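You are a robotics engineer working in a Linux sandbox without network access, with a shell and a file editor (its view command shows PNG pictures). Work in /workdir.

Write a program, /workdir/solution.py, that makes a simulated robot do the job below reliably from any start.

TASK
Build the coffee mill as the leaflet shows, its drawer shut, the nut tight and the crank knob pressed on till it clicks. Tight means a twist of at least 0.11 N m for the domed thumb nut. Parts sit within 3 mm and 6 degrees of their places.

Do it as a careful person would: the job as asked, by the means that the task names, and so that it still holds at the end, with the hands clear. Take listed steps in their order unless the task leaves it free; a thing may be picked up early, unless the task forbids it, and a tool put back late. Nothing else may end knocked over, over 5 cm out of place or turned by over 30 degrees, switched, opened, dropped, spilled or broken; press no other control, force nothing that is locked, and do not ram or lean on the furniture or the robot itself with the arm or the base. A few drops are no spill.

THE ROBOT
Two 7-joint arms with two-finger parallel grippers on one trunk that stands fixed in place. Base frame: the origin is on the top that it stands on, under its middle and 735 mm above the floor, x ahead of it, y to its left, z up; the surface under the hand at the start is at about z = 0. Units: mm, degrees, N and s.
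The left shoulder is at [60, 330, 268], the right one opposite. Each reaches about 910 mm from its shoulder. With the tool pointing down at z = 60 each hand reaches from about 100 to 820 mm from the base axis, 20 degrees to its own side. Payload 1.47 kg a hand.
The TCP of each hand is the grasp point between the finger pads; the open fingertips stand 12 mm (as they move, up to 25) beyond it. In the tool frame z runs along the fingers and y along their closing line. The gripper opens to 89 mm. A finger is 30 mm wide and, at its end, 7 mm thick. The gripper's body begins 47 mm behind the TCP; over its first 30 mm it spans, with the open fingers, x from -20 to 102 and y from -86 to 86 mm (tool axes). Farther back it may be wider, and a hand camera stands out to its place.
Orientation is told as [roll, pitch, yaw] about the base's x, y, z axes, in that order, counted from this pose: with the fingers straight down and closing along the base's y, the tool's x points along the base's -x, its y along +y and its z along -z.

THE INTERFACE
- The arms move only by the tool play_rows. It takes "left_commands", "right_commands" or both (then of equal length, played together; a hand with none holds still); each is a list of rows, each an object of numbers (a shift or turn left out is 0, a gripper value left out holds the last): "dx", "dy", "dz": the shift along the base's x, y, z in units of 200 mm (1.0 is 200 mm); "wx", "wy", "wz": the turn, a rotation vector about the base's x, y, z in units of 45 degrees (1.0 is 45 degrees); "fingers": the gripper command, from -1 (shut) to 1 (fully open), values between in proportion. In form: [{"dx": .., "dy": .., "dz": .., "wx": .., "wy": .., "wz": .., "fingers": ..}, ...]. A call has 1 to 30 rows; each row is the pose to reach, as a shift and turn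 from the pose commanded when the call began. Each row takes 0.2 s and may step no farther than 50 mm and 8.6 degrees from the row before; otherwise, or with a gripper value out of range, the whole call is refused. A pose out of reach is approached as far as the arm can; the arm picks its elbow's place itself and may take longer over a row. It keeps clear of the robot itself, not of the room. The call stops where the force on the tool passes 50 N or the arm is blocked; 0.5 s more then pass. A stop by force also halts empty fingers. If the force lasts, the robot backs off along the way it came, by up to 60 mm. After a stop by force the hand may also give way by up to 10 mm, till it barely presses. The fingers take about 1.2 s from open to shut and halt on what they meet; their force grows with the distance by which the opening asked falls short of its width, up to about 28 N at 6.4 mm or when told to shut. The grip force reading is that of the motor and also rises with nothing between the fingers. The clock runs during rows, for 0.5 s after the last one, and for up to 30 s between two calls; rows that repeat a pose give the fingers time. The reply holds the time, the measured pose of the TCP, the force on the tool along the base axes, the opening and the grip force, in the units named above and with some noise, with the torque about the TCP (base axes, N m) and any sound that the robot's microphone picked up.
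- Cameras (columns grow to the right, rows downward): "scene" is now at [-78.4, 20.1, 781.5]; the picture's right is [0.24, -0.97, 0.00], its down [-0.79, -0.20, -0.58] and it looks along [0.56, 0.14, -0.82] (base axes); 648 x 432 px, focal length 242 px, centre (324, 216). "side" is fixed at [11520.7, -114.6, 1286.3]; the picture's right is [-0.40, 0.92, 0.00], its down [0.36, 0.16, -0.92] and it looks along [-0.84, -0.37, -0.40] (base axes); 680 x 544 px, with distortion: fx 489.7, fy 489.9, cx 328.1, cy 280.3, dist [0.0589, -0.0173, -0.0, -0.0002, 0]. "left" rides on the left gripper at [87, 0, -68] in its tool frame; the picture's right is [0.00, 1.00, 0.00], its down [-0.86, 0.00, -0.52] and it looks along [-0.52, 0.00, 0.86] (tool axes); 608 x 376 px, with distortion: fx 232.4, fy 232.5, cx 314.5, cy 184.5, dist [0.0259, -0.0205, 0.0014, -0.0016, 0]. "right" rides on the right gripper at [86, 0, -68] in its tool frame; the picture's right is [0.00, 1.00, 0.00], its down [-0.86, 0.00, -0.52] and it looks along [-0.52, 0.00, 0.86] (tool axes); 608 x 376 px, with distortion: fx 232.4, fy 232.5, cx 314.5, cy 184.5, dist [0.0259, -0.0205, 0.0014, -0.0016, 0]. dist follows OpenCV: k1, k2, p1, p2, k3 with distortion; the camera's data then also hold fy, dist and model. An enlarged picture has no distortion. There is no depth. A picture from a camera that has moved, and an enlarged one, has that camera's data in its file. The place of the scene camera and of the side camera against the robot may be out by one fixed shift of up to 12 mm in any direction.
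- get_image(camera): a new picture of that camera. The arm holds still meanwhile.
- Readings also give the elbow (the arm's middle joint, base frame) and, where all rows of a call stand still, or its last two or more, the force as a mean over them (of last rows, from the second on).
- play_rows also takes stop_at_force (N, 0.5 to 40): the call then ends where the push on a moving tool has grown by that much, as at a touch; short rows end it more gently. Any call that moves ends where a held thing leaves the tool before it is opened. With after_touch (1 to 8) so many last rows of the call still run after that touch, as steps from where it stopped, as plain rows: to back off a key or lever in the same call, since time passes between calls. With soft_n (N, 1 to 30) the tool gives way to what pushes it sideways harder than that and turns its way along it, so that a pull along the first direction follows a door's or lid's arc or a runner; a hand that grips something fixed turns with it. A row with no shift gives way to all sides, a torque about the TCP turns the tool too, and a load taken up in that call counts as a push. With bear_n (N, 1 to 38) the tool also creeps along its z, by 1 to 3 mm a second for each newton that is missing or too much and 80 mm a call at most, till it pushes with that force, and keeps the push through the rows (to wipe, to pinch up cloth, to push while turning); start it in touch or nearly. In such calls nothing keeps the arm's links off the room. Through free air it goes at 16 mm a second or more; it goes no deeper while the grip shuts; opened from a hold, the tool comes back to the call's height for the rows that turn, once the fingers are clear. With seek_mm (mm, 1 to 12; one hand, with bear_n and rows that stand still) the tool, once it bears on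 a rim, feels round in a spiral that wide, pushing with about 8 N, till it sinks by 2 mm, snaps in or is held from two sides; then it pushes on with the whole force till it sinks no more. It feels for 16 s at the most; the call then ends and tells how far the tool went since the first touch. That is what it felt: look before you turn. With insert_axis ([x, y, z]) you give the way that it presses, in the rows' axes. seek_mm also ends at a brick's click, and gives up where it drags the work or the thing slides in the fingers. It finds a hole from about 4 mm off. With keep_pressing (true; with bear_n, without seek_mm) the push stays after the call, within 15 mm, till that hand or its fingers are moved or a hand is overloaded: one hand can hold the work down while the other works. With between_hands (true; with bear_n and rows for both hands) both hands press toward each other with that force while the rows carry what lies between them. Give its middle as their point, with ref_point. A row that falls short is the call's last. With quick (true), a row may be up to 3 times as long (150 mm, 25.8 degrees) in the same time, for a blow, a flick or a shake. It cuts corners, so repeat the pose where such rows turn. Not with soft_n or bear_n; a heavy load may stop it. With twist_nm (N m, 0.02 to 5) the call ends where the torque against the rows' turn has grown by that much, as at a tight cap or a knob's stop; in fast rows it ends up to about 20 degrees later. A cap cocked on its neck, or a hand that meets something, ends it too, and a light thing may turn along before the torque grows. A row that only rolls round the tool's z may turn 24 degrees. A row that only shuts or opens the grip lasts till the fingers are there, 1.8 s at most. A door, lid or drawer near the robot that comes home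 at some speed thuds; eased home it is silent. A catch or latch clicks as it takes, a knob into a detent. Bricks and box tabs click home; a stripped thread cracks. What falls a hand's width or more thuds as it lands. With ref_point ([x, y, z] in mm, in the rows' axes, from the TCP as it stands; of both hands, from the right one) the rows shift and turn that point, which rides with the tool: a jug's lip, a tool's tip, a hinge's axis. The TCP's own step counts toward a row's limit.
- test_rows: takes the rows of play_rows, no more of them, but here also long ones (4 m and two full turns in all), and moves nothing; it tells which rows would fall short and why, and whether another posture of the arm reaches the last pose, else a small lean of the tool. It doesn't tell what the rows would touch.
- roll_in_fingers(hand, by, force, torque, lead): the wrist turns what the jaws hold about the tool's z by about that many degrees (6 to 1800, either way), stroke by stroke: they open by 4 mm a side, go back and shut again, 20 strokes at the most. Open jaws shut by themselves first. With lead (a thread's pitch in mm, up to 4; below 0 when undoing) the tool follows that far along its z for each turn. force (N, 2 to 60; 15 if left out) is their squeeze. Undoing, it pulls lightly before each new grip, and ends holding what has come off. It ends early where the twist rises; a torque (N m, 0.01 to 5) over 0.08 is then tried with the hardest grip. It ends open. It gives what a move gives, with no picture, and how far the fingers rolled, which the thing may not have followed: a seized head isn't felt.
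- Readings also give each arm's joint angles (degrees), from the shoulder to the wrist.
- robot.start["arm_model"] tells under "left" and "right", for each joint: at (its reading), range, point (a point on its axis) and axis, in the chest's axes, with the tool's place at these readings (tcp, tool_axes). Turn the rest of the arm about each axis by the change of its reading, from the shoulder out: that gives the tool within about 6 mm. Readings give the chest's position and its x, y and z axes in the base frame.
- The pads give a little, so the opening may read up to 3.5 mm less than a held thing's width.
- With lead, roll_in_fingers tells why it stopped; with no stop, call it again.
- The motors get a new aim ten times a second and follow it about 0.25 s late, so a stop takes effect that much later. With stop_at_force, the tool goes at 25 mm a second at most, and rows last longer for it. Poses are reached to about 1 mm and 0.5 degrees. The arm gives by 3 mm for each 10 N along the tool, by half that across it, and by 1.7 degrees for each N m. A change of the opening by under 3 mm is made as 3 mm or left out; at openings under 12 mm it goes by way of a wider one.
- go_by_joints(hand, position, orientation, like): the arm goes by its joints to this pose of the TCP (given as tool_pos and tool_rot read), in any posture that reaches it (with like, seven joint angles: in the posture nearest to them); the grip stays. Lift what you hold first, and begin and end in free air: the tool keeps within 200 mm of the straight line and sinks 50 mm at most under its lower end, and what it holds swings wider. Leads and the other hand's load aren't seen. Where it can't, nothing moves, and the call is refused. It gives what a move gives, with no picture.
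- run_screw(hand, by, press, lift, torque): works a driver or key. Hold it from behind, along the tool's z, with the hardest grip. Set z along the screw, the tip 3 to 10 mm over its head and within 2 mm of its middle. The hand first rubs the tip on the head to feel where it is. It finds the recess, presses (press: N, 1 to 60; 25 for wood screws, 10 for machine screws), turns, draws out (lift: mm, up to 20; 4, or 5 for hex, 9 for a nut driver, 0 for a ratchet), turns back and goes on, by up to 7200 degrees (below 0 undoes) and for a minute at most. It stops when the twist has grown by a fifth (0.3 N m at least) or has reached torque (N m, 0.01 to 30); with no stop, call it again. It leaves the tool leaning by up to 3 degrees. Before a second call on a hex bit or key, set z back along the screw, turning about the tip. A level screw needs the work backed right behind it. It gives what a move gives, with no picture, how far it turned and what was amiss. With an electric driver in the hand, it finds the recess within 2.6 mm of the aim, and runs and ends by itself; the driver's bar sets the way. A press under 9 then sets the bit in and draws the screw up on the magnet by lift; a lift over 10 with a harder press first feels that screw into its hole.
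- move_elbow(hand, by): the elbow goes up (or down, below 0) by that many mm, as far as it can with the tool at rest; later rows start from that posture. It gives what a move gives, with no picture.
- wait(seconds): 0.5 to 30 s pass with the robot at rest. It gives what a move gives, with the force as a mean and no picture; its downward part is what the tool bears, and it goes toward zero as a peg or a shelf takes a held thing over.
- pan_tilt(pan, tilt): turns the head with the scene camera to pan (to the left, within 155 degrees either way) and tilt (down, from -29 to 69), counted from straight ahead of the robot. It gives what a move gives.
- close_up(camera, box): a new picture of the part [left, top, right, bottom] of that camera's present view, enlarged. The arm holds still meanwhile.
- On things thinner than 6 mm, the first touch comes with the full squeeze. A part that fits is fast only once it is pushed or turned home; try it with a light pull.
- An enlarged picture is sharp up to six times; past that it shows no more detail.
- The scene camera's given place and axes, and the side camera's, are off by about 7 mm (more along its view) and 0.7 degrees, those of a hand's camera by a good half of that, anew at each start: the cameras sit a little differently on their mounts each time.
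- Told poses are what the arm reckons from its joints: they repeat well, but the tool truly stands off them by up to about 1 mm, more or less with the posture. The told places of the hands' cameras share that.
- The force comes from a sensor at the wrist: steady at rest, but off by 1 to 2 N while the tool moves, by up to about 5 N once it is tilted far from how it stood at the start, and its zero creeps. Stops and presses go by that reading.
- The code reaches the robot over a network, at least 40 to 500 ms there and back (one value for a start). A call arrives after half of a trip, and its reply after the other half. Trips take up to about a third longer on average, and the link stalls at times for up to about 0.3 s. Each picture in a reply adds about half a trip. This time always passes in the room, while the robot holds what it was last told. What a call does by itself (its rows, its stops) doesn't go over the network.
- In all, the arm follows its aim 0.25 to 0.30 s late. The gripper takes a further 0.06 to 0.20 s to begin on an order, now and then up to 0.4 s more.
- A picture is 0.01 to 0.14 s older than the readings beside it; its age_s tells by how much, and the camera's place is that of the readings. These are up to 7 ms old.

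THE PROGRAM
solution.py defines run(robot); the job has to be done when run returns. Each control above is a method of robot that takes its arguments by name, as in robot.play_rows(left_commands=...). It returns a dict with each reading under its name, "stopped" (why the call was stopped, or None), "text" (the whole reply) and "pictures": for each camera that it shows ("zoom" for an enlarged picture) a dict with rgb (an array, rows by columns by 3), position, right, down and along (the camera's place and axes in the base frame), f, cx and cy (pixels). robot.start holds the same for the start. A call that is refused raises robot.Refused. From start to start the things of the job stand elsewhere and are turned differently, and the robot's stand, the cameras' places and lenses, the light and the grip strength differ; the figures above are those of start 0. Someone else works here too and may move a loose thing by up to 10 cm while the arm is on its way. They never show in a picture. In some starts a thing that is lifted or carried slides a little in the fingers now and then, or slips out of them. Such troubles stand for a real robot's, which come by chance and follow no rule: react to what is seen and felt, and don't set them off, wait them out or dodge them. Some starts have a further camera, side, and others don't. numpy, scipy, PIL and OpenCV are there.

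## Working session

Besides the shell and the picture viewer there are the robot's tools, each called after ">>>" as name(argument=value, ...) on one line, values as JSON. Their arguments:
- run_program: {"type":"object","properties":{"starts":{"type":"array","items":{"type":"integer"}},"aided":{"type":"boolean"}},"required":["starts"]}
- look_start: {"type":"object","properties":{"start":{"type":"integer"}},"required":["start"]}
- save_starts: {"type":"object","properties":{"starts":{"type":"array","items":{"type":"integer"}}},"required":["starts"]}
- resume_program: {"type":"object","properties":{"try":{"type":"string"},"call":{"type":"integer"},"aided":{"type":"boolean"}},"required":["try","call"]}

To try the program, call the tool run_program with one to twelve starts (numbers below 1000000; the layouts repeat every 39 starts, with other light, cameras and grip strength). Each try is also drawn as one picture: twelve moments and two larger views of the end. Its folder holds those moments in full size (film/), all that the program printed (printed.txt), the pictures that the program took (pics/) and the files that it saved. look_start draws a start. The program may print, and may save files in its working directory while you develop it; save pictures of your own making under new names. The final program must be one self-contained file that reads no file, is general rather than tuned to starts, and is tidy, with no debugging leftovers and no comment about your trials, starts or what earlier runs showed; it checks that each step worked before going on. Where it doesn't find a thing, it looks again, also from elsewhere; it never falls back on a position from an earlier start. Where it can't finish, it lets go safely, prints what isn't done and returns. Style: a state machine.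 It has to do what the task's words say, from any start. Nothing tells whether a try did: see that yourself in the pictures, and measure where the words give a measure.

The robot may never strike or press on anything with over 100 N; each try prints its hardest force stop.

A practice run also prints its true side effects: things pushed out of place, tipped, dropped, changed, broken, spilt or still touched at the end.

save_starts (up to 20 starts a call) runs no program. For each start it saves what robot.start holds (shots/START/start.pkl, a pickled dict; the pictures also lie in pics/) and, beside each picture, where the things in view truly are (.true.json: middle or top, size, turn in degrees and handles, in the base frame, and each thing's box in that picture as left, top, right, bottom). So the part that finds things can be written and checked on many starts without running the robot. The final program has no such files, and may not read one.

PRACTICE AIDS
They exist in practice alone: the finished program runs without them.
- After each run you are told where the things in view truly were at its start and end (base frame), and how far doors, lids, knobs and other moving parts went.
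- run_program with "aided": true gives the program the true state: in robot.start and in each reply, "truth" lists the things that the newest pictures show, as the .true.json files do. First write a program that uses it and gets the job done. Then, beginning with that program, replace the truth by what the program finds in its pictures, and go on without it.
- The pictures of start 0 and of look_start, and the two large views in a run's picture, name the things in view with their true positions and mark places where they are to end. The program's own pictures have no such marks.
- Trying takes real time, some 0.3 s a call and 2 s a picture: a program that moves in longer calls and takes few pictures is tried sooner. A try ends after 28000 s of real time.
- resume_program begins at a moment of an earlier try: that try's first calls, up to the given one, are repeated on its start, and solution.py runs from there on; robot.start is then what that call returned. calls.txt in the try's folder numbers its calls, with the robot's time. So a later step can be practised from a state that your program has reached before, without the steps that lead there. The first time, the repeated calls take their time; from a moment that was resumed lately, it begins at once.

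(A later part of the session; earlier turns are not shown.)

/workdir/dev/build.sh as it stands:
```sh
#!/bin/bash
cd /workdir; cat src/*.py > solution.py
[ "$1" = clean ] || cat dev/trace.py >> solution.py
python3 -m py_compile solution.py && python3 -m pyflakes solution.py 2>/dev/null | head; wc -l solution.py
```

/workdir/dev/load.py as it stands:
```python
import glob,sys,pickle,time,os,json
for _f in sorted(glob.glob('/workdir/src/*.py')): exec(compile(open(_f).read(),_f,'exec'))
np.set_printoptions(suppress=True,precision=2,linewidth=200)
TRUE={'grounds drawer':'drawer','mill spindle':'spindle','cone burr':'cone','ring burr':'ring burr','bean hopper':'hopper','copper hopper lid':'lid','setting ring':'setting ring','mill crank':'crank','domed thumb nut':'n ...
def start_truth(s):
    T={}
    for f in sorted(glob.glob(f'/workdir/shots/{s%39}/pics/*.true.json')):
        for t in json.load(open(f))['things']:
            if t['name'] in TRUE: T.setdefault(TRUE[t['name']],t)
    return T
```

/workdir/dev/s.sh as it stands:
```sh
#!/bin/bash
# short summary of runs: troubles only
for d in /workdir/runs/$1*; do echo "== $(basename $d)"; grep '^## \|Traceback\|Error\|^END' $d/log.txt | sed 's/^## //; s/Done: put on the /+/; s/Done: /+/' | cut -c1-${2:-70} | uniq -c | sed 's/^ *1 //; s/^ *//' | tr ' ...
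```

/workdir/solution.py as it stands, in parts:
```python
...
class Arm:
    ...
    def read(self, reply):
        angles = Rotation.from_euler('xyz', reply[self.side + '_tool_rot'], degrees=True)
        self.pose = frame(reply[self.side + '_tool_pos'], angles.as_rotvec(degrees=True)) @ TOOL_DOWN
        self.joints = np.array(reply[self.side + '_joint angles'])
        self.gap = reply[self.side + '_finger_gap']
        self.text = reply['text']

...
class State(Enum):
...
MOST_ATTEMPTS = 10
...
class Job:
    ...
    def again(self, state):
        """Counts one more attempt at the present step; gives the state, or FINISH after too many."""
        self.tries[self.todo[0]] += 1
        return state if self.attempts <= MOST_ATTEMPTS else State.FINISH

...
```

```bash
cd /workdir && cat dev/vt.py dev/t15.py | head -80; cat > /tmp/sheet.py <<'E'
import sys,glob,cv2,numpy as np
run=sys.argv[1]; cols=int(sys.argv[2]); sc=float(sys.argv[3]); ims=[]
for n in sys.argv[4:]:
    f=glob.glob(f'/workdir/runs/{run}/pics/{int(n):03d}_*.png')[0]
    im=cv2.imread(f); im=(255*(im/255.)**.7).astype(np.uint8)[::-1,::-1].copy(); im=cv2.resize(im,(int(608*sc),int(376*sc)))
    cv2.putText(im,n,(4,18),0,.6,(0,255,255),2); ims.append(im)
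while len(ims)%cols: ims.append(ims[0]*0)
cv2.imwrite('/tmp/a.png',np.vstack([np.hstack(ims[i:i+cols]) for i in range(0,len(ims),cols)]))
E
python3 /tmp/sheet.py 044_start421 3 0.8 46 49 51 53 57 59 62 64 66 70 73 75; sed -n 28,80p runs/044_start421/calls.txt | cut -c1-150
```

```text
exec(open('/workdir/dev/load.py').read())
sys.path.insert(0,'/workdir/dev'); from show import sheet,label
STARTS=sorted(int(os.path.basename(f)[:-4]) for f in glob.glob('/workdir/data/[0-9]*.pkl'))
def data(s): return {d['tag']:d for d in pickle.load(open(f'/workdir/data/{s}.pkl','rb'))}
def draw(p,items,text='',rot=True,col=(0,255,255)):
    im=(255*(p.rgb/255.)**0.7).astype(np.uint8)
    for sh,pose in items:
        for u in p.project(p.outline(sh,pose)[0]): cv2.circle(im,tuple(np.round(u*16).astype(int).tolist()),14,col,-1,cv2.LINE_AA,4)
    return label(im[::-1,::-1] if rot else im,text)
def true_pose(name,t):
    return frame(t['centre'],t['yaw']*Z)@frame(-SHAPES[name].middle)
def six(P): return np.r_[P[:3,3],turn_between(np.eye(4),P)]
def pic(d,mount=np.eye(4),screens=()): return Picture(d['P'],d['pose']@CAMERA_IN_TOOL@mount,[(gripper_screen(d['gap']),d['pose']),*screens])
exec(open('/workdir/dev/fake.py').read())
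def true_bench(s):
    T=start_truth(s); board=frame(T['board']['centre'][:2]+[9],T['board']['yaw']*Z); b=Bench(table=np.eye(4))
    for k,v in ON_BOARD.items(): b[k]=board@v
    for n,p in PARTS.items():
        if n in T and n!='spindle': b[n]=resting(p.shape,spun((0 if p.is_round and n!='knob' else T[n]['yaw']-90*(n=='knob'))*Z)@p.attitudes[0],T[n]['centre'],9)
    return b
def tl(P): return int(round(np.degrees(np.arctan2(-P[2,0],-P[2,2]))))
if __name__=='__main__':
  for s in map(int,sys.argv[1:]):
    b=true_bench(s); R=Fake(s); H=Hand(R,'left' if b['case'][1,3]>0 else 'right',b); built={}; PL=Planner(H,built); o=[]; t=time.time()
    flip=spun(180*Z) if b['case'][0,0]>0 else np.eye(4)
    for n,part in PARTS.items():
        if n not in b: o.append(n+' unseen'); continue
        S=b['case']@(flip if n in('crank','knob') else np.eye(4))@part.seat.pose
        seats=S@SPINS if part.is_round else S[None]
        for k in range(5):
            pl=PL.to_mill(n,seats,np.zeros(len(seats)))
            if pl and not pl.blockers: break
            m=pl.blockers[0] if pl else n; a=PL.aside(m)
            if a and a.blockers: m=a.blockers[0]; a=PL.aside(m)
            o.append('[%s %s %s]'%('blk' if pl else 'none',m,a and tl(b[m]@a.grasp)))
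            if not a: break
            b[m]=a.place
        if pl: o.append('%s %d%s%s'%(n[:4],tl(b[n]@pl.grasp),'' if not pl.lift else '^%d'%pl.lift,'n' if pl.opening-pl.width<15 else '')+('>%d'%tl(pl.place@pl.grasp) if n=='knob' else ''))
        b[n]=S; built[n]=1
    print(s,H.side[0],*o,'%.0fs'%(time.time()-t),sep=' | ',flush=True)
28 77.0 s play_rows
29 79.3 s play_rows
30 81.0 s play_rows
31 82.7 s go_by_joints
32 85.8 s play_rows
33 87.3 s play_rows
34 88.6 s play_rows
35 90.8 s go_by_joints
36 92.0 s wait
37 92.1 s close_up
38 122.2 s wait
39 122.3 s close_up
40 124.3 s wait
41 124.5 s close_up
42 126.4 s wait
43 126.5 s close_up
44 131.3 s go_by_joints
45 132.5 s wait
46 132.6 s close_up
47 136.5 s wait
48 136.6 s close_up
49 138.6 s wait
50 138.8 s close_up
51 140.7 s wait
52 140.8 s close_up
53 142.8 s wait
54 142.9 s close_up
55 147.7 s go_by_joints
56 148.8 s wait
57 149.0 s close_up
58 180.2 s wait
59 180.4 s close_up
60 182.3 s wait
61 182.5 s close_up
62 184.5 s wait
63 184.7 s close_up
64 190.4 s go_by_joints
65 191.6 s wait
66 191.7 s close_up
67 201.3 s wait
68 201.4 s close_up
69 203.5 s wait
70 203.7 s close_up
71 205.7 s wait
72 205.9 s close_up
73 207.9 s wait
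74 208.0 s close_up
75 209.9 s wait
76 210.1 s close_up
77 212.8 s wait
78 213.0 s close_up
79 215.7 s wait
80 215.8 s close_up
```

View /tmp/a.png

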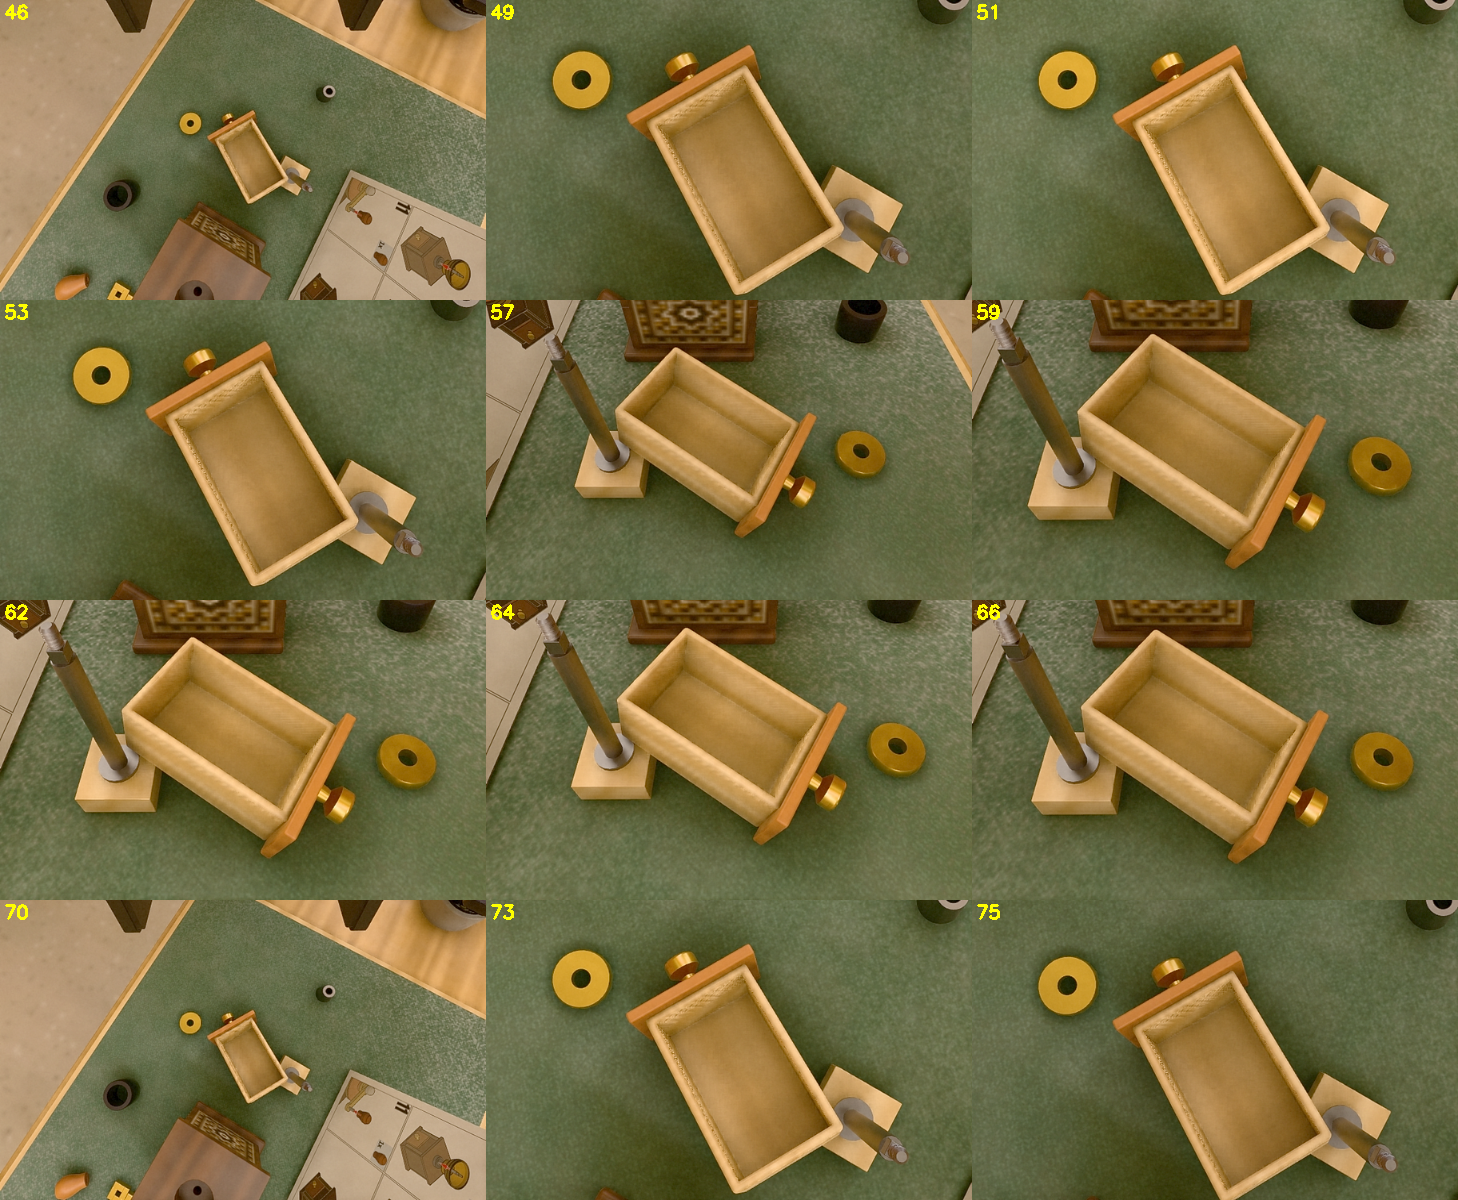

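```bash
cd /workdir && ls runs/044_start418/pics | grep png | sort -n | sed -n 10,50p | tr '\n' ' '; echo; ls runs/044_start412/pics | grep png | sort -n | sed -n 10,50p | tr '\n' ' '; L=$(ls runs/044_start418/pics | grep png | sort -n | sed -n 16,27p | cut -d_ -f1); python3 /tmp/sheet.py 044_start418 3 0.8 $L; cp /tmp/a.png /tmp/b.png; L=$(ls runs/044_start412/pics | grep png | sort -n | sed -n 19,27p | cut -d_ -f1); python3 /tmp/sheet.py 044_start412 3 0.8 $L
```

```text
027_zoom.png 032_zoom.png 044_zoom.png 047_zoom.png 061_zoom.png 063_zoom.png 067_zoom.png 069_zoom.png 083_zoom.png 085_zoom.png 098_zoom.png 100_zoom.png 113_zoom.png 115_zoom.png 127_zoom.png 130_zoom.png 143_zoom.png 145_zoom.png 152_zoom.png 164_zoom.png 168_zoom.png 171_zoom.png 174_zoom.png 177_zoom.png 181_zoom.png 184_zoom.png 187_zoom.png 189_zoom.png 191_zoom.png 194_zoom.png 196_zoom.png 198_zoom.png 201_zoom.png 204_zoom.png 206_zoom.png 208_zoom.png 210_zoom.png 212_zoom.png 216_zoom.png 218_zoom.png 220_zoom.png 
026_zoom.png 030_zoom.png 035_zoom.png 052_zoom.png 055_zoom.png 057_zoom.png 059_zoom.png 062_zoom.png 066_zoom.png 068_zoom.png 070_zoom.png 073_zoom.png 079_zoom.png 091_zoom.png 093_zoom.png 108_zoom.png 110_zoom.png 114_zoom.png 116_zoom.png 130_zoom.png 132_zoom.png 138_zoom.png 148_zoom.png 150_zoom.png 162_zoom.png 165_zoom.png 169_zoom.png 172_zoom.png 175_zoom.png 177_zoom.png 179_zoom.png 182_zoom.png 185_zoom.png 187_zoom.png 189_zoom.png 194_zoom.png 197_zoom.png 199_zoom.png 201_zoom.png 205_zoom.png 207_zoom.png 
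```

View /tmp/b.png

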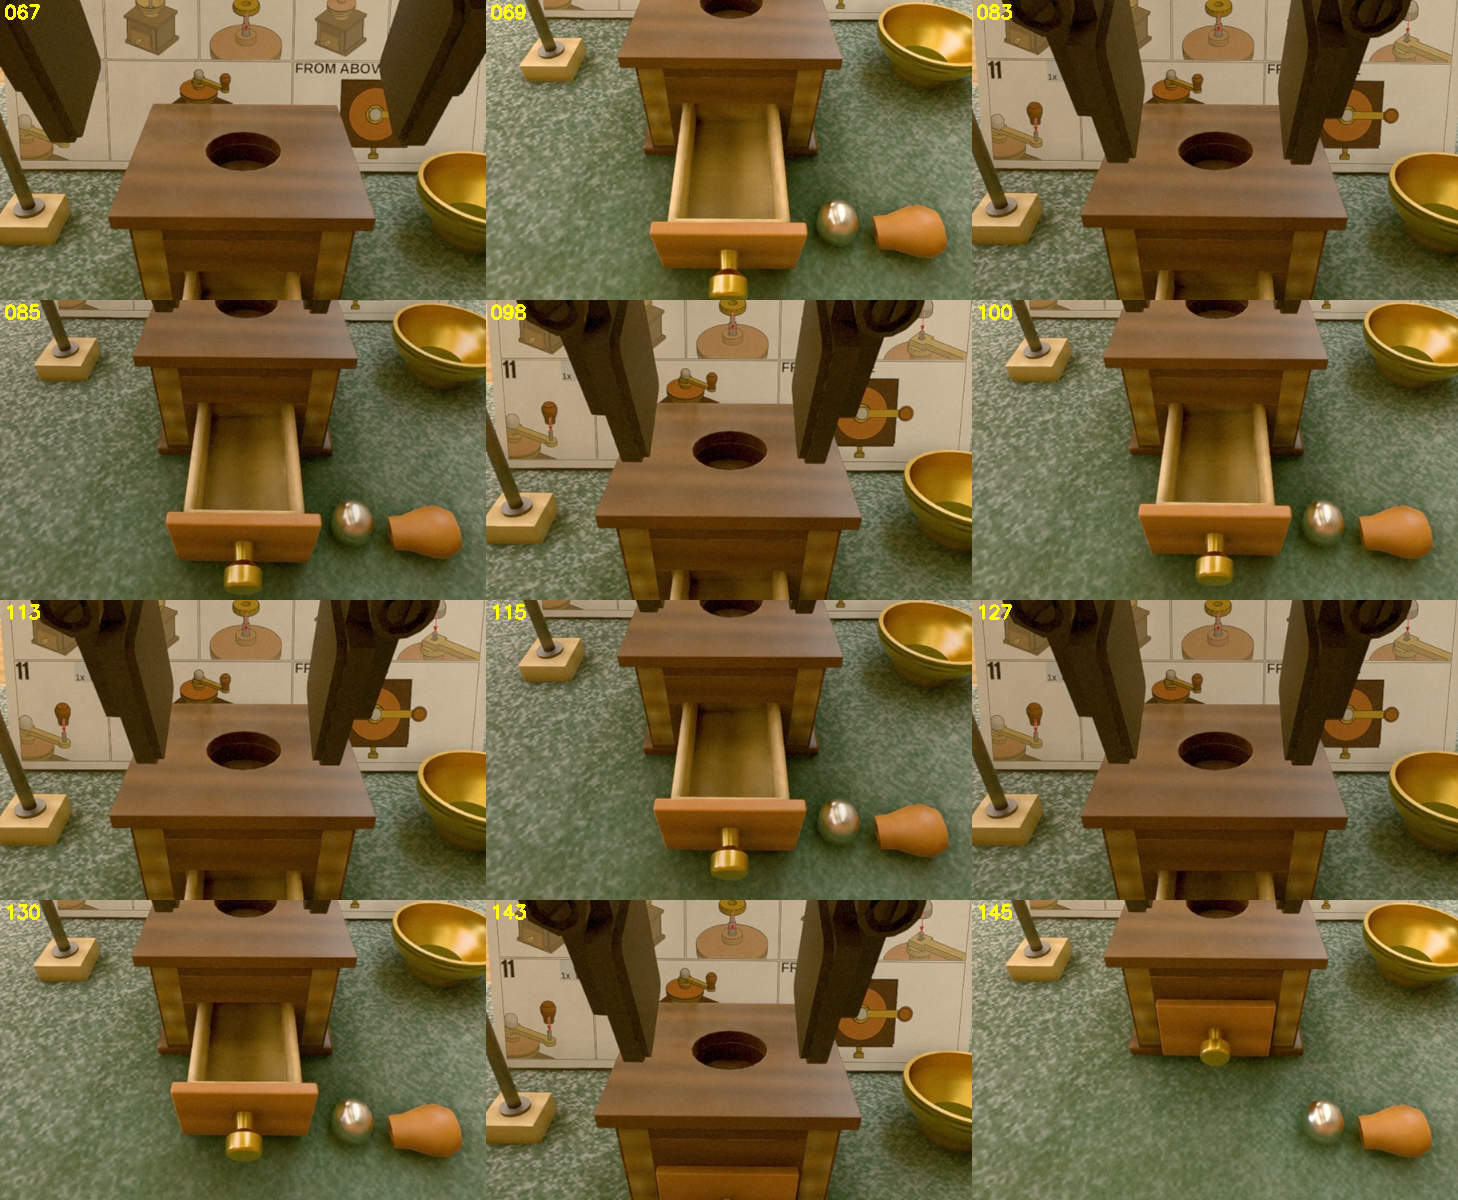

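View /tmp/a.png

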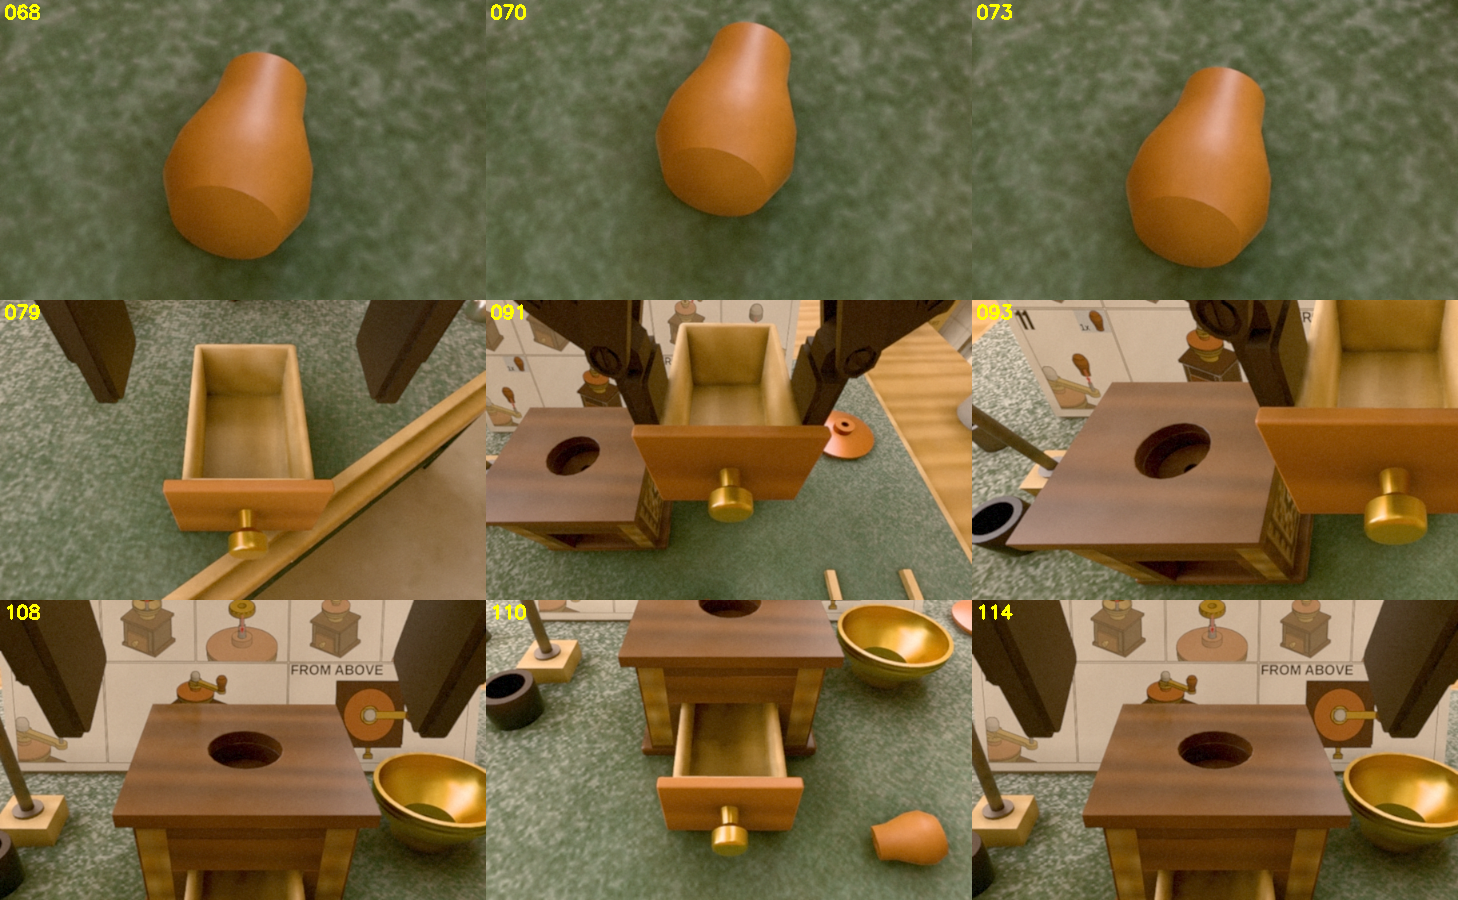

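```bash
cd /workdir && dev/build.sh && python3 - <<'E'
s=open('solution.py').read()
s=s.replace("return state if self.attempts <= MOST_ATTEMPTS else State.FINISH","return state if self.attempts <= (10 if 'shut' in self.todo[0] else 3) else State.FINISH")
open('solution.py','w').write(s)
E
```

```text
2183 solution.py
```

>>> run_program(starts=[418,421,412], aided=true)

```text
start 418: the program ran to its end; ended at 1106 s after 498 calls; force stops 0; side effects: none; picture: runs/045_start418/film.png
truly, at the start (base frame, mm): grounds drawer middle [430.0, -315.0, 34.0], turned -108.0 degrees; mill spindle middle [385.0, -108.0, 73.0], turned 0.0 degrees; cone burr middle [208.0, -82.0, 22.0], turned -88.0 degrees; ring burr middle [261.0, -177.0, 24.0], turned 0.0 degrees; bean hopper middle [715.0, -108.0, 31.0], turned 0.0 degrees; copper hopper lid middle [840.0, -125.0, 21.0], turned 121.0 degrees; setting ring middle [741.0, -305.0, 13.0], turned -37.0 degrees; mill crank middle [615.0, -359.0, 22.0], turned 26.0 degrees; domed thumb nut middle [609.0, -254.0, 19.0], turned 17.0 degrees; wooden crank knob middle [647.0, -262.0, 21.0], turned 87.0 degrees; coffee mill leaflet middle [545.0, 63.0, 142.0], turned 0.0 degrees; inlaid mill case middle [545.0, -152.0, 58.0], turned 0.0 degrees; coffee mill board middle [545.0, -108.0, 14.0], turned 0.0 degrees
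truly, at the end (base frame, mm): grounds drawer middle [544.0, -171.0, 44.0], turned 0.0 degrees; mill spindle middle [545.0, -153.0, 134.0], turned 171.0 degrees; cone burr middle [544.0, -153.0, 103.0], turned -138.0 degrees; ring burr middle [544.0, -153.0, 102.0], turned 20.0 degrees; bean hopper middle [543.0, -152.0, 129.0], turned 15.0 degrees; copper hopper lid middle [544.0, -153.0, 157.0], turned 53.0 degrees; setting ring middle [544.0, -153.0, 173.0], turned -10.0 degrees; mill crank middle [583.0, -154.0, 191.0], turned -1.0 degrees; domed thumb nut middle [545.0, -153.0, 196.0], turned -23.0 degrees; wooden crank knob middle [623.0, -155.0, 204.0], turned -90.0 degrees
The coffee mill is built.

start 421: the program ran to its end; ended at 1117 s after 393 calls; force stops 0; side effects: none; picture: runs/045_start421/film.png
truly, at the start (base frame, mm): grounds drawer middle [274.0, -237.0, 34.0], turned -46.0 degrees; mill spindle middle [385.0, -108.0, 73.0], turned 0.0 degrees; cone burr middle [251.0, -117.0, 22.0], turned 85.0 degrees; ring burr middle [526.0, -303.0, 24.0], turned -125.0 degrees; bean hopper middle [715.0, -108.0, 31.0], turned 0.0 degrees; copper hopper lid middle [839.0, -116.0, 21.0], turned 101.0 degrees; setting ring middle [394.0, -274.0, 13.0], turned 71.0 degrees; mill crank middle [636.0, -198.0, 22.0], turned 93.0 degrees; domed thumb nut middle [775.0, -324.0, 19.0], turned -152.0 degrees; wooden crank knob middle [657.0, -295.0, 21.0], turned 47.0 degrees; coffee mill leaflet middle [545.0, 63.0, 142.0], turned 0.0 degrees; inlaid mill case middle [545.0, -152.0, 58.0], turned 0.0 degrees; coffee mill board middle [545.0, -108.0, 14.0], turned 0.0 degrees
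truly, at the end (base frame, mm): grounds drawer middle [387.0, -180.0, 43.0], turned -31.0 degrees; mill spindle middle [385.0, -108.0, 73.0], turned 0.0 degrees; cone burr middle [251.0, -117.0, 22.0], turned 85.0 degrees; ring burr middle [526.0, -303.0, 24.0], turned -125.0 degrees; bean hopper middle [715.0, -108.0, 31.0], turned 0.0 degrees; copper hopper lid middle [839.0, -116.0, 21.0], turned 101.0 degrees; setting ring middle [394.0, -274.0, 13.0], turned 71.0 degrees; mill crank middle [636.0, -198.0, 22.0], turned 93.0 degrees; domed thumb nut middle [775.0, -324.0, 19.0], turned -152.0 degrees; wooden crank knob middle [657.0, -295.0, 21.0], turned 47.0 degrees
Not done: put in the drawer; shut the drawer; set in the spi

start 412: the program ran to its end; ended at 1161 s after 542 calls; force stops 0; side effects: none; picture: runs/045_start412/film.png
truly, at the start (base frame, mm): grounds drawer middle [707.0, 344.0, 34.0], turned 144.0 degrees; mill spindle middle [715.0, 108.0, 73.0], turned -180.0 degrees; cone burr middle [809.0, 63.0, 22.0], turned 146.0 degrees; ring burr middle [723.0, 162.0, 24.0], turned 124.0 degrees; bean hopper middle [416.0, 111.0, 31.0], turned -132.0 degrees; copper hopper lid middle [265.0, 40.0, 21.0], turned -63.0 degrees; setting ring middle [215.0, 295.0, 13.0], turned -3.0 degrees; mill crank middle [232.0, 311.0, 22.0], turned -44.0 degrees; domed thumb nut middle [455.0, 337.0, 19.0], turned 65.0 degrees; wooden crank knob middle [577.0, 310.0, 21.0], turned 28.0 degrees; coffee mill leaflet middle [555.0, -63.0, 142.0], turned -180.0 degrees; inlaid mill case middle [555.0, 152.0, 58.0], turned -180.0 degrees; coffee mill board middle [555.0, 108.0, 14.0], turned -180.0 degrees
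truly, at the end (base frame, mm): grounds drawer middle [555.0, 171.0, 44.0], turned -180.0 degrees; mill spindle middle [555.0, 154.0, 134.0], turned 173.0 degrees; cone burr middle [556.0, 153.0, 103.0], turned -80.0 degrees; ring burr middle [556.0, 154.0, 102.0], turned 115.0 degrees; bean hopper middle [556.0, 154.0, 129.0], turned 129.0 degrees; copper hopper lid middle [555.0, 154.0, 157.0], turned -8.0 degrees; setting ring middle [555.0, 154.0, 173.0], turned 74.0 degrees; mill crank middle [516.0, 153.0, 191.0], turned -179.0 degrees; domed thumb nut middle [555.0, 154.0, 196.0], turned -8.0 degrees; wooden crank knob middle [477.0, 153.0, 203.0], turned 38.0 degrees
The coffee mill is built.
```

```bash
cd /workdir; dev/s.sh 045 160; grep -v "^    [0-9]" runs/045_start421/log.txt | cut -c1-220 | head -70
```

```text
== 045_start412
SET_ASIDE: the knob slipped out of the fingers|+put in the drawer|+shut the drawer|+set in the spindle|ALIGN: the cone slipped out of the fingers|+cone burr|+ring burr|+hopper|+lid|+setting ring|+crank|+nut|+tighten the nut|ALIGN: the knob slipped out of the fingers|+knob|+click the knob home|+see that the drawer is still shut|+turn the crank as the leaflet shows|The coffee mill is built.|END t1161 real 2045 cpu 304|
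== 045_start418
+put in the drawer|+shut the drawer|+set in the spindle|PICK: the fingers closed to 0.0 mm on the cone|+cone burr|+ring burr|+hopper|+lid|+setting ring|+crank|+nut|+tighten the nut|+knob|+click the knob home|+see that the drawer is still shut|+turn the crank as the leaflet shows|The coffee mill is built.|END t1105 real 1872 cpu 251|
== 045_start421
PLAN: no grasp was found for the drawer|LOCATE: the drawer was not found|Not done: put in the drawer; shut the drawer; set in the spindle; put on the cone burr; put on the ring burr; put on the hopper; put on the lid; put on the sett|END t1117 real 1914 cpu 799|
FIND_BOARD None call 0 t0 real 0 cpu 1
FIND_CASE None call 6 t9 real 14 cpu 3
  P2 case case 1.00 [545.0 -152.9 9.0] y-0.3 t0.0  | err [0.0 -0.2 0.0] true y0.0 t0 0.8s
SURVEY None call 12 t18 real 26 cpu 5
  survey drawer [272 -236] spindle [370 -80] cone [250 -115] ring burr [524 -303] hopper [715 -107] lid [839 -116] setting ring [393 -273] crank [635 -196] nut [773 -322] knob [656 -295]
CHOOSE None call 21 t33 real 91 cpu 39
PLAN None call 21 t33 real 91 cpu 39
  plan drawer aside tilt 10>10 lift 0.0 w 59 79 [] at [268 -239 53] to [388 -184 53]
PICK drawer call 21 t33 real 99 cpu 44
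  P6 loose drawer 0.86 [248.3 -260.3 9.0] y-46.4 t0.1  | err [-1.0 0.3 -0.1] true y-46.0 t0 0.8s
SET_ASIDE drawer call 30 t81 real 141 cpu 45
LOCATE drawer call 34 t88 real 150 cpu 46
  P7 candidates drawer 0.88 [386 -181 34] t0 0.85 [383 -184 34] t180 0.74 [389 -181 45] t90 0.35 [494 -150 132] t180 true [387.0, -180.0, 43.0] 13
  P8 loose drawer 0.55 [365.9 -212.8 9.0] y-30.5 t0.0  | err [-3.7 -3.3 -9.3] true y-31.0 t13 0.8s
  P9 loose drawer 0.57 [366.0 -212.1 58.5] y147.4 t180.0  | err [-2.6 -3.2 -9.2] true y-31.0 t13 0.8s
  P10 loose drawer 0.56 [348.8 -200.9 44.8] y-119.7 t90.0  | err [0.6 -4.3 1.8] true y-31.0 t13 0.7s
  P12 loose drawer 0.47 [368.9 -209.4 9.0] y-36.4 t0.0  | err [2.2 -1.9 -9.2] true y-31.0 t13 0.8s
  P13 loose drawer 0.50 [342.4 -192.0 44.7] y-13.7 t89.9  | err [-4.7 1.8 1.8] true y-31.0 t13 0.7s
  P14 loose drawer 0.48 [377.2 -216.7 44.8] y-150.3 t90.0  | err [-10.5 5.5 1.8] true y-31.0 t13 0.8s
  P15 loose drawer 0.53 [368.0 -207.7 58.5] y145.5 t180.0  | err [0.3 0.4 -9.2] true y-31.0 t13 0.8s
  P16 candidates drawer 0.88 [386 -181 34] t0 0.86 [383 -184 34] t180 0.75 [386 -178 51] t30 0.41 [500 -174 163] t60 true [387.0, -180.0, 43.0] 13
  P17 loose drawer 0.57 [365.7 -212.8 9.0] y-30.5 t0.0  | err [-4.0 -3.3 -9.3] true y-31.0 t13 0.8s
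  P18 loose drawer 0.66 [369.0 -207.4 58.5] y149.3 t180.0  | err [-0.5 2.0 -9.2] true y-31.0 t13 0.7s
  P19 loose drawer 0.61 [365.9 -212.8 9.0] y-32.5 t0.0  | err [-2.7 -3.9 -9.2] true y-31.0 t13 1.4s
  P20 loose drawer 0.42 [492.2 -177.6 119.1] y89.1 t63.3  | err [112.0 3.6 117.8] true y-31.0 t13 1.3s
  P22 loose drawer 0.41 [369.2 -209.2 9.0] y-39.4 t0.1  | err [3.8 -2.8 -9.2] true y-31.0 t13 0.8s
  P23 loose drawer 0.51 [342.6 -192.0 44.7] y-24.7 t89.9  | err [-4.5 2.0 1.8] true y-31.0 t13 0.7s
  P24 loose drawer 0.48 [377.5 -216.8 44.8] y-157.8 t90.0  | err [-10.2 5.4 1.8] true y-31.0 t13 0.8s
  P25 loose drawer 0.53 [367.9 -207.7 58.5] y145.3 t179.9  | err [0.4 0.5 -9.2] true y-31.0 t13 0.8s
  P26 loose drawer 0.49 [369.1 -209.3 9.0] y-36.4 t0.1  | err [2.4 -1.8 -9.2] true y-31.0 t13 1.3s
  P27 loose drawer 0.42 [375.0 -178.6 27.3] y55.9 t62.2  | err [-8.5 -4.0 26.0] true y-31.0 t13 1.3s
  P28 loose drawer 0.31 [415.5 -146.1 9.0] y143.8 t0.1  | err [8.3 6.3 -9.2] true y-31.0 t13 1.6s
  P29 loose drawer 0.33 [350.8 -165.9 96.2] y-126.0 t67.6  | err [-7.2 -7.2 31.0] true y-31.0 t13 1.6s
  P30 loose drawer 0.48 [369.1 -209.3 9.0] y-37.2 t0.1  | err [2.7 -2.0 -9.2] true y-31.0 t13 1.3s
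  P31 loose drawer 0.34 [355.3 -206.6 44.8] y58.6 t90.0  | err [8.4 -13.2 1.8] true y-31.0 t13 1.4s
  P32 loose drawer 0.46 [369.1 -209.5 9.0] y-38.4 t0.0  | err [3.3 -2.7 -9.2] true y-31.0 t13 1.4s
  P33 loose drawer 0.33 [399.8 -129.7 44.8] y-87.9 t90.0  | err [15.6 8.2 1.8] true y-31.0 t13 1.5s
  P34 candidates drawer 0.87 [386 -178 34] t180 0.81 [389 -181 34] t0 0.79 [380 -178 45] t90 0.43 [-67 -46 36] t90 true [387.0, -180.0, 43.0] 13
  P35 loose drawer 0.69 [368.3 -206.5 58.5] y147.5 t180.0  | err [-0.3 2.3 -9.3] true y-31.0 t13 0.9s
  P36 loose drawer 0.51 [368.2 -208.0 9.0] y-33.9 t0.0  | err [0.2 0.4 -9.2] true y-31.0 t13 0.8s
  P37 loose drawer 0.54 [342.4 -194.8 44.8] y-11.2 t90.0  | err [-6.0 2.4 1.8] true y-31.0 t13 0.7s
  P38 loose drawer 0.41 [-47.5 -9.5 35.8] y159.9 t90.0  | err [-459.2 136.2 -7.2] true y-31.0 t13 0.7s
  P40 loose drawer 0.41 [430.3 -135.3 9.1] y140.1 t0.0  | err [21.3 18.5 -9.2] true y-31.0 t13 0.8s
  P41 loose drawer 0.49 [341.7 -190.5 44.7] y-38.4 t89.8  | err [-5.2 2.6 1.8] true y-31.0 t13 0.7s
  P42 loose drawer 0.49 [378.0 -215.5 44.8] y173.8 t90.0  | err [-9.6 6.7 1.8] true y-31.0 t13 0.8s
  P43 loose drawer 0.50 [367.1 -207.6 58.5] y143.8 t179.9  | err [0.2 0.0 -9.2] true y-31.0 t13 0.8s
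  P44 candidates drawer 0.80 [383 -181 34] t0 0.77 [386 -178 34] t180 0.77 [392 -160 34] t0 0.57 [551 -192 143] t90 true [387.0, -180.0, 43.0] 13
  P45 loose drawer 0.55 [366.0 -211.6 9.0] y-28.0 t0.1  | err [-5.1 -1.4 -9.2] true y-31.0 t13 0.9s
  P46 loose drawer 0.56 [371.2 -205.4 58.5] y152.4 t179.9  | err [0.1 4.9 -9.3] true y-31.0 t13 0.8s
  P47 loose drawer 0.52 [410.6 -127.7 9.0] y151.9 t0.1  | err [7.4 22.2 -9.3] true y-31.0 t13 0.8s
  P48 loose drawer 0.47 [584.0 -166.8 142.8] y178.2 t90.0  | err [162.7 -11.4 99.8] true y-31.0 t13 0.8s
  P50 loose drawer 0.48 [369.5 -209.1 9.0] y-36.6 t0.1  | err [2.9 -1.6 -9.2] true y-31.0 t13 0.8s
  P51 loose drawer 0.51 [343.2 -192.1 44.8] y1.1 t90.0  | err [-4.1 2.1 1.8] true y-31.0 t13 0.8s
  P52 loose drawer 0.47 [377.5 -216.5 44.8] y-102.9 t90.0  | err [-10.1 5.7 1.8] true y-31.0 t13 0.8s
  P53 loose drawer 0.52 [368.1 -207.5 58.5] y145.1 t179.9  | err [0.7 0.5 -9.2] true y-31.0 t13 0.8s
  P54 candidates drawer 0.47 [731 26 45] t90 0.47 [731 5 45] t90 0.45 [737 26 45] t90 0.36 [590 -159 132] t180 true [387.0, -180.0, 43.0] 13
  P55 loose drawer 0.56 [754.8 61.4 44.7] y-178.0 t89.8  | err [343.9 206.5 1.8] true y-31.0 t13 0.7s
  P56 loose drawer 0.45 [757.1 -24.2 44.7] y-0.4 t89.9  | err [344.5 189.4 1.8] true y-31.0 t13 0.7s
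  P57 loose drawer 0.57 [711.7 60.1 44.9] y3.3 t90.2  | err [350.4 206.6 1.8] true y-31.0 t13 0.8s
  P58 candidates drawer 0.73 [395 -157 34] t180 0.71 [386 -178 34] t180 0.69 [386 -178 34] t0 0.51 [497 -406 36] t90 true [387.0, -180.0, 43.0] 13
  P59 loose drawer 0.60 [417.3 -127.6 58.5] y-30.7 t179.9  | err [12.8 23.1 -9.3] true y-31.0 t13 0.9s
  P60 loose drawer 0.58 [370.8 -206.7 58.5] y149.8 t180.0  | err [1.0 2.8 -9.3] true y-31.0 t13 0.7s
  P61 loose drawer 0.43 [368.5 -210.1 9.0] y-28.8 t0.1  | err [-2.1 -0.1 -9.2] true y-31.0 t13 0.8s
  P62 loose drawer 0.43 [525.8 -429.0 35.9] y-89.0 t90.3  | err [104.7 -224.1 -7.2] true y-31.0 t13 0.7s
  P64 loose drawer 0.41 [422.7 -136.4 9.0] y143.6 t0.1  | err [15.4 16.0 -9.2] true y-31.0 t13 0.7s
  P65 loose drawer 0.46 [430.5 -142.2 44.7] y163.0 t89.9  | err [3.4 24.6 1.8] true y-31.0 t13 0.8s
  P66 loose drawer 0.42 [391.0 -122.0 44.7] y142.9 t89.9  | err [4.8 15.8 1.8] true y-31.0 t13 0.8s
  P67 loose drawer 0.50 [419.3 -133.9 58.5] y-35.2 t179.9  | err [12.5 18.2 -9.3] true y-31.0 t13 0.7s
  P68 candidates drawer 0.78 [389 -184 34] t0 0.75 [386 -184 34] t180 0.71 [404 -166 34] t0 0.59 [-10 8 25] t180 true [387.0, -180.0, 43.0] 13
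  P69 loose drawer 0.57 [367.7 -208.8 9.0] y-39.6 t0.2  | err [2.6 -2.5 -9.2] true y-31.0 t13 0.7s
```

```bash
cd /workdir && awk '/^INSERT drawer/,/^PLAN drawer.*xx|Done: shut/' runs/045_start418/log.txt | cut -c1-200 | head -120
```

```text
INSERT drawer call 38 t95 real 167 cpu 54
    39 r play4f t97 [545.5 -283.4 64.1] [0 0 -89] F [0.1 0.1 -0.4] g 59.2 
    40 r play5 t98 [545.3 -283.6 64.3] [0 0 -89] F [0.2 0.1 -0.3] g 59.2 
    41 r play15f t102 [545.8 -253.6 64.7] [0 0 -89] F [0.1 -0.1 -0.4] g 59.2 
    42 r play1 t103 [545.9 -253.7 64.7] [0 0 -89] F [0.1 0.0 0.1] g 79.2 
    43 r play3 t104 [545.2 -253.5 129.4] [0 0 -89] F [-0.2 0.1 -0.5] g 79.2 
CHECK drawer call 43 t104 real 178 cpu 54
    44 r go_b t106 [545.3 -254.6 190.3] [-0 1 -104] F [0.0 -0.1 0.0] g 79.2 
    45 r go_b t110 [545.1 -255.0 195.2] [-0 -20 90] F [0.1 -0.1 0.1] g 79.2 
  P9 case case 0.96 [544.9 -152.6 9.0] y-0.0 t0.0  | err [-0.1 0.1 0.0] true y0.0 t0 0.7s
  P10 seated drawer 0.77 [546.6 -275.1 15.5] y0.7 t4.8  | err [-0.1 -1.1 2.0] true y1.0 t5 0.7s
## Done: put in the drawer
CHOOSE drawer call 49 t110 real 189 cpu 56
SHUT drawer call 49 t110 real 189 cpu 56
    50 r play1 t116 [545.1 -255.2 195.1] [-0 -20 90] F [0.1 -0.1 -0.1] g 79.2 
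  P11 case case 0.96 [544.9 -152.6 9.0] y-0.0 t0.0  | err [-0.1 0.1 0.0] true y0.0 t0 0.6s
  P12 seated drawer 0.78 [546.6 -275.2 15.5] y0.7 t4.8  | err [-0.1 -1.1 2.0] true y1.0 t5 0.8s
    55 r play1 t122 [545.1 -255.2 195.0] [-0 -20 90] F [0.1 0.0 0.1] g 0.0 
    56 r go_b t123 [545.3 -352.2 116.1] [-0 -18 90] F [0.1 0.0 0.0] g 0.0 
    57 r play1 t124 [545.2 -352.5 116.1] [-0 -18 90] F [0.2 0.0 0.1] g 0.0 
    58 r play14f t128 [545.4 -331.7 54.4] [-0 -18 90] F [0.0 -0.1 0.0] g 0.0 
    59 r play18f t129 [545.3 -323.2 54.6] [-0 -18 90] F [0.0 -0.3 0.1] g 0.0 TOUCH
    60 r play1 t130 [545.3 -334.7 54.6] [-0 -18 90] F [0.2 -0.3 0.1] g 0.0 
    61 r play1 t132 [545.2 -335.0 54.5] [-0 -18 90] F [0.3 -0.3 0.2] g 40.0 
    62 r play3 t134 [545.2 -355.5 116.3] [-0 -18 90] F [0.1 -0.1 -0.1] g 40.0 
SHUT drawer call 62 t134 real 210 cpu 58
    63 r go_b t136 [544.5 -256.0 194.1] [0 -20 90] F [0.2 -0.2 0.0] g 40.0 
  P13 case case 0.96 [545.1 -152.6 9.0] y0.1 t0.0  | err [0.1 0.1 0.0] true y0.0 t0 0.7s
  P14 seated drawer 0.77 [547.0 -273.6 15.9] y0.4 t4.4  | err [0.4 -0.4 2.2] true y0.0 t5 0.7s
    68 r play1 t142 [544.4 -254.6 194.0] [0 -20 90] F [0.3 -0.2 0.0] g 0.0 
    69 r go_b t144 [545.3 -350.5 116.0] [-0 -18 90] F [0.2 -0.1 0.1] g 0.0 
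    70 r play1 t146 [545.3 -350.5 116.0] [-0 -18 90] F [0.3 -0.2 0.0] g 0.0 
    71 r play14f t149 [545.3 -330.7 54.5] [-0 -18 90] F [0.1 -0.2 0.2] g 0.0 
    72 r play17f t151 [545.1 -320.7 54.5] [-0 -18 90] F [0.1 -0.3 0.1] g 0.0 TOUCH
    73 r play1 t152 [545.2 -333.2 54.8] [-0 -18 90] F [0.1 -0.1 0.1] g 0.0 
    74 r play1 t154 [545.1 -333.2 54.7] [-0 -18 90] F [0.2 -0.1 0.0] g 40.0 
    75 r play3 t155 [544.9 -353.9 116.0] [0 -18 90] F [0.2 -0.1 -0.1] g 40.0 
SHUT drawer call 75 t155 real 232 cpu 60
    76 r go_b t157 [545.4 -255.5 193.8] [-0 -20 90] F [0.1 -0.1 0.0] g 40.0 
  P15 case case 0.95 [545.2 -152.4 9.0] y0.2 t0.0  | err [0.2 0.3 0.0] true y0.0 t0 0.6s
  P16 seated drawer 0.76 [546.7 -270.8 16.7] y-0.0 t3.9  | err [0.3 -1.4 1.7] true y0.0 t4 0.7s
    81 r play1 t163 [545.3 -254.3 194.7] [-0 -20 90] F [0.2 -0.3 -0.1] g 0.0 
    82 r go_b t165 [545.8 -348.0 116.4] [0 -18 90] F [0.2 -0.2 -0.1] g 0.0 
    83 r play1 t167 [545.9 -348.0 116.4] [0 -18 90] F [0.2 -0.2 0.0] g 0.0 
    84 r play14f t170 [545.4 -328.3 54.1] [0 -18 90] F [0.1 -0.1 0.1] g 0.0 
    85 r play17f t172 [545.4 -317.5 54.4] [0 -18 90] F [0.1 -0.3 0.0] g 0.0 TOUCH
    86 r play1 t173 [545.6 -329.6 54.2] [0 -18 90] F [0.1 0.0 0.1] g 0.0 
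    87 r play1 t174 [545.6 -330.1 54.1] [0 -18 90] F [0.2 0.0 0.1] g 40.0 
    88 r play3 t176 [545.8 -350.5 116.3] [0 -18 90] F [0.3 -0.3 0.1] g 40.0 
SHUT drawer call 88 t176 real 252 cpu 62
    89 r go_b t178 [545.4 -255.4 194.0] [0 -20 90] F [0.1 -0.1 0.0] g 40.0 
  P17 case case 0.95 [545.3 -152.1 9.0] y0.1 t0.0  | err [0.3 0.7 0.0] true y0.0 t0 0.6s
  P18 seated drawer 0.77 [546.5 -266.3 17.6] y-0.2 t3.4  | err [0.3 -0.6 2.3] true y0.0 t4 0.7s
    94 r play1 t184 [545.3 -254.3 194.8] [0 -20 90] F [0.2 0.1 -0.1] g 0.0 
    95 r go_b t186 [545.7 -343.5 116.3] [-0 -18 90] F [0.3 0.1 0.0] g 0.0 
    96 r play1 t187 [545.7 -343.5 116.3] [-0 -18 90] F [0.3 -0.1 0.0] g 0.0 
    97 r play14f t191 [545.9 -323.9 54.4] [-0 -18 90] F [0.2 -0.1 0.0] g 0.0 
    98 r play16f t193 [545.4 -313.5 54.5] [-0 -18 90] F [0.3 -0.1 -0.2] g 0.0 TOUCH
    99 r play1 t194 [545.8 -325.1 54.5] [-0 -18 90] F [0.5 0.0 -0.3] g 0.0 
    100 r play1 t195 [545.9 -325.6 54.4] [-0 -18 90] F [0.3 0.0 -0.1] g 40.0 
    101 r play3 t197 [545.5 -345.8 116.1] [-0 -18 90] F [0.1 0.0 -0.2] g 40.0 
SHUT drawer call 101 t197 real 273 cpu 63
    102 r go_b t198 [545.0 -253.7 195.1] [0 -20 90] F [0.4 0.3 -0.3] g 40.0 
  P19 case case 0.96 [545.1 -152.2 9.0] y0.1 t0.0  | err [0.1 0.5 0.0] true y0.0 t0 0.7s
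  P20 seated drawer 0.80 [546.2 -261.8 18.0] y-0.2 t2.9  | err [0.1 -0.9 1.5] true y0.0 t3 0.8s
    107 r play1 t204 [545.6 -254.3 194.3] [0 -20 90] F [0.4 0.0 -0.2] g 0.0 
    108 r go_b t205 [545.7 -339.7 116.2] [-0 -18 90] F [0.3 -0.1 0.1] g 0.0 
    109 r play1 t206 [545.4 -339.8 115.8] [-0 -18 90] F [0.3 0.1 -0.1] g 0.0 
    110 r play14f t210 [545.0 -319.0 53.7] [-0 -18 90] F [0.1 0.0 -0.5] g 0.0 
    111 r play14f t212 [545.3 -303.2 54.8] [-0 -18 90] F [0.3 0.0 -0.1] g 0.0 TOUCH
    112 r play1 t212 [545.6 -315.0 54.8] [-0 -18 90] F [0.3 0.0 -0.1] g 0.0 
    113 r play1 t214 [545.7 -316.0 54.6] [-0 -18 90] F [0.3 0.0 -0.1] g 40.0 
    114 r play3 t215 [544.9 -335.9 116.2] [-0 -18 90] F [0.2 0.0 -0.2] g 40.0 
SHUT drawer call 114 t215 real 296 cpu 65
    115 r go_b t217 [544.9 -254.7 194.7] [0 -20 90] F [0.4 0.0 -0.1] g 40.0 
  P21 case case 0.96 [545.1 -152.2 9.0] y0.1 t0.0  | err [0.1 0.6 0.0] true y0.0 t0 0.7s
  P22 seated drawer 0.89 [545.5 -250.8 18.2] y-0.0 t2.3  | err [0.3 -0.6 0.3] true y0.0 t2 0.7s
    120 r play1 t224 [545.8 -254.5 194.4] [0 -20 90] F [0.3 0.0 -0.3] g 0.0 
    121 r go_b t225 [545.8 -327.9 115.6] [0 -18 90] F [0.3 0.1 0.3] g 0.0 
    122 r play1 t226 [545.6 -328.1 115.4] [0 -18 90] F [0.3 0.1 -0.1] g 0.0 
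    123 r play14f t229 [545.3 -307.8 54.1] [0 -18 90] F [0.3 -0.1 0.1] g 0.0 
    124 r play12f t232 [545.3 -263.7 54.2] [0 -18 90] F [0.2 -0.4 0.0] g 0.0 
    125 r play10f t235 [545.4 -251.1 53.8] [0 -18 90] F [0.2 -1.2 -0.1] g 0.0 TOUCH
    126 r play1 t236 [545.0 -262.9 53.8] [0 -18 90] F [-0.1 -0.1 -0.5] g 0.0 
    127 r play1 t237 [545.2 -263.5 53.8] [0 -18 90] F [0.1 0.0 0.1] g 40.0 
    128 r play3 t239 [545.1 -284.1 116.8] [0 -18 90] F [0.3 0.2 0.0] g 40.0 
SHUT drawer call 128 t239 real 327 cpu 67
    129 r go_b t240 [545.3 -253.8 194.3] [-0 -20 90] F [0.3 -0.3 -0.1] g 40.0 
  P23 case case 0.96 [545.1 -152.3 9.0] y0.1 t0.0  | err [0.1 0.5 0.0] true y0.0 t0 0.7s
  P24 seated drawer 0.83 [544.5 -205.6 20.0] y0.2 t1.1  | err [0.4 0.0 0.1] true y0.0 t0 0.7s
## Done: shut the drawer
```

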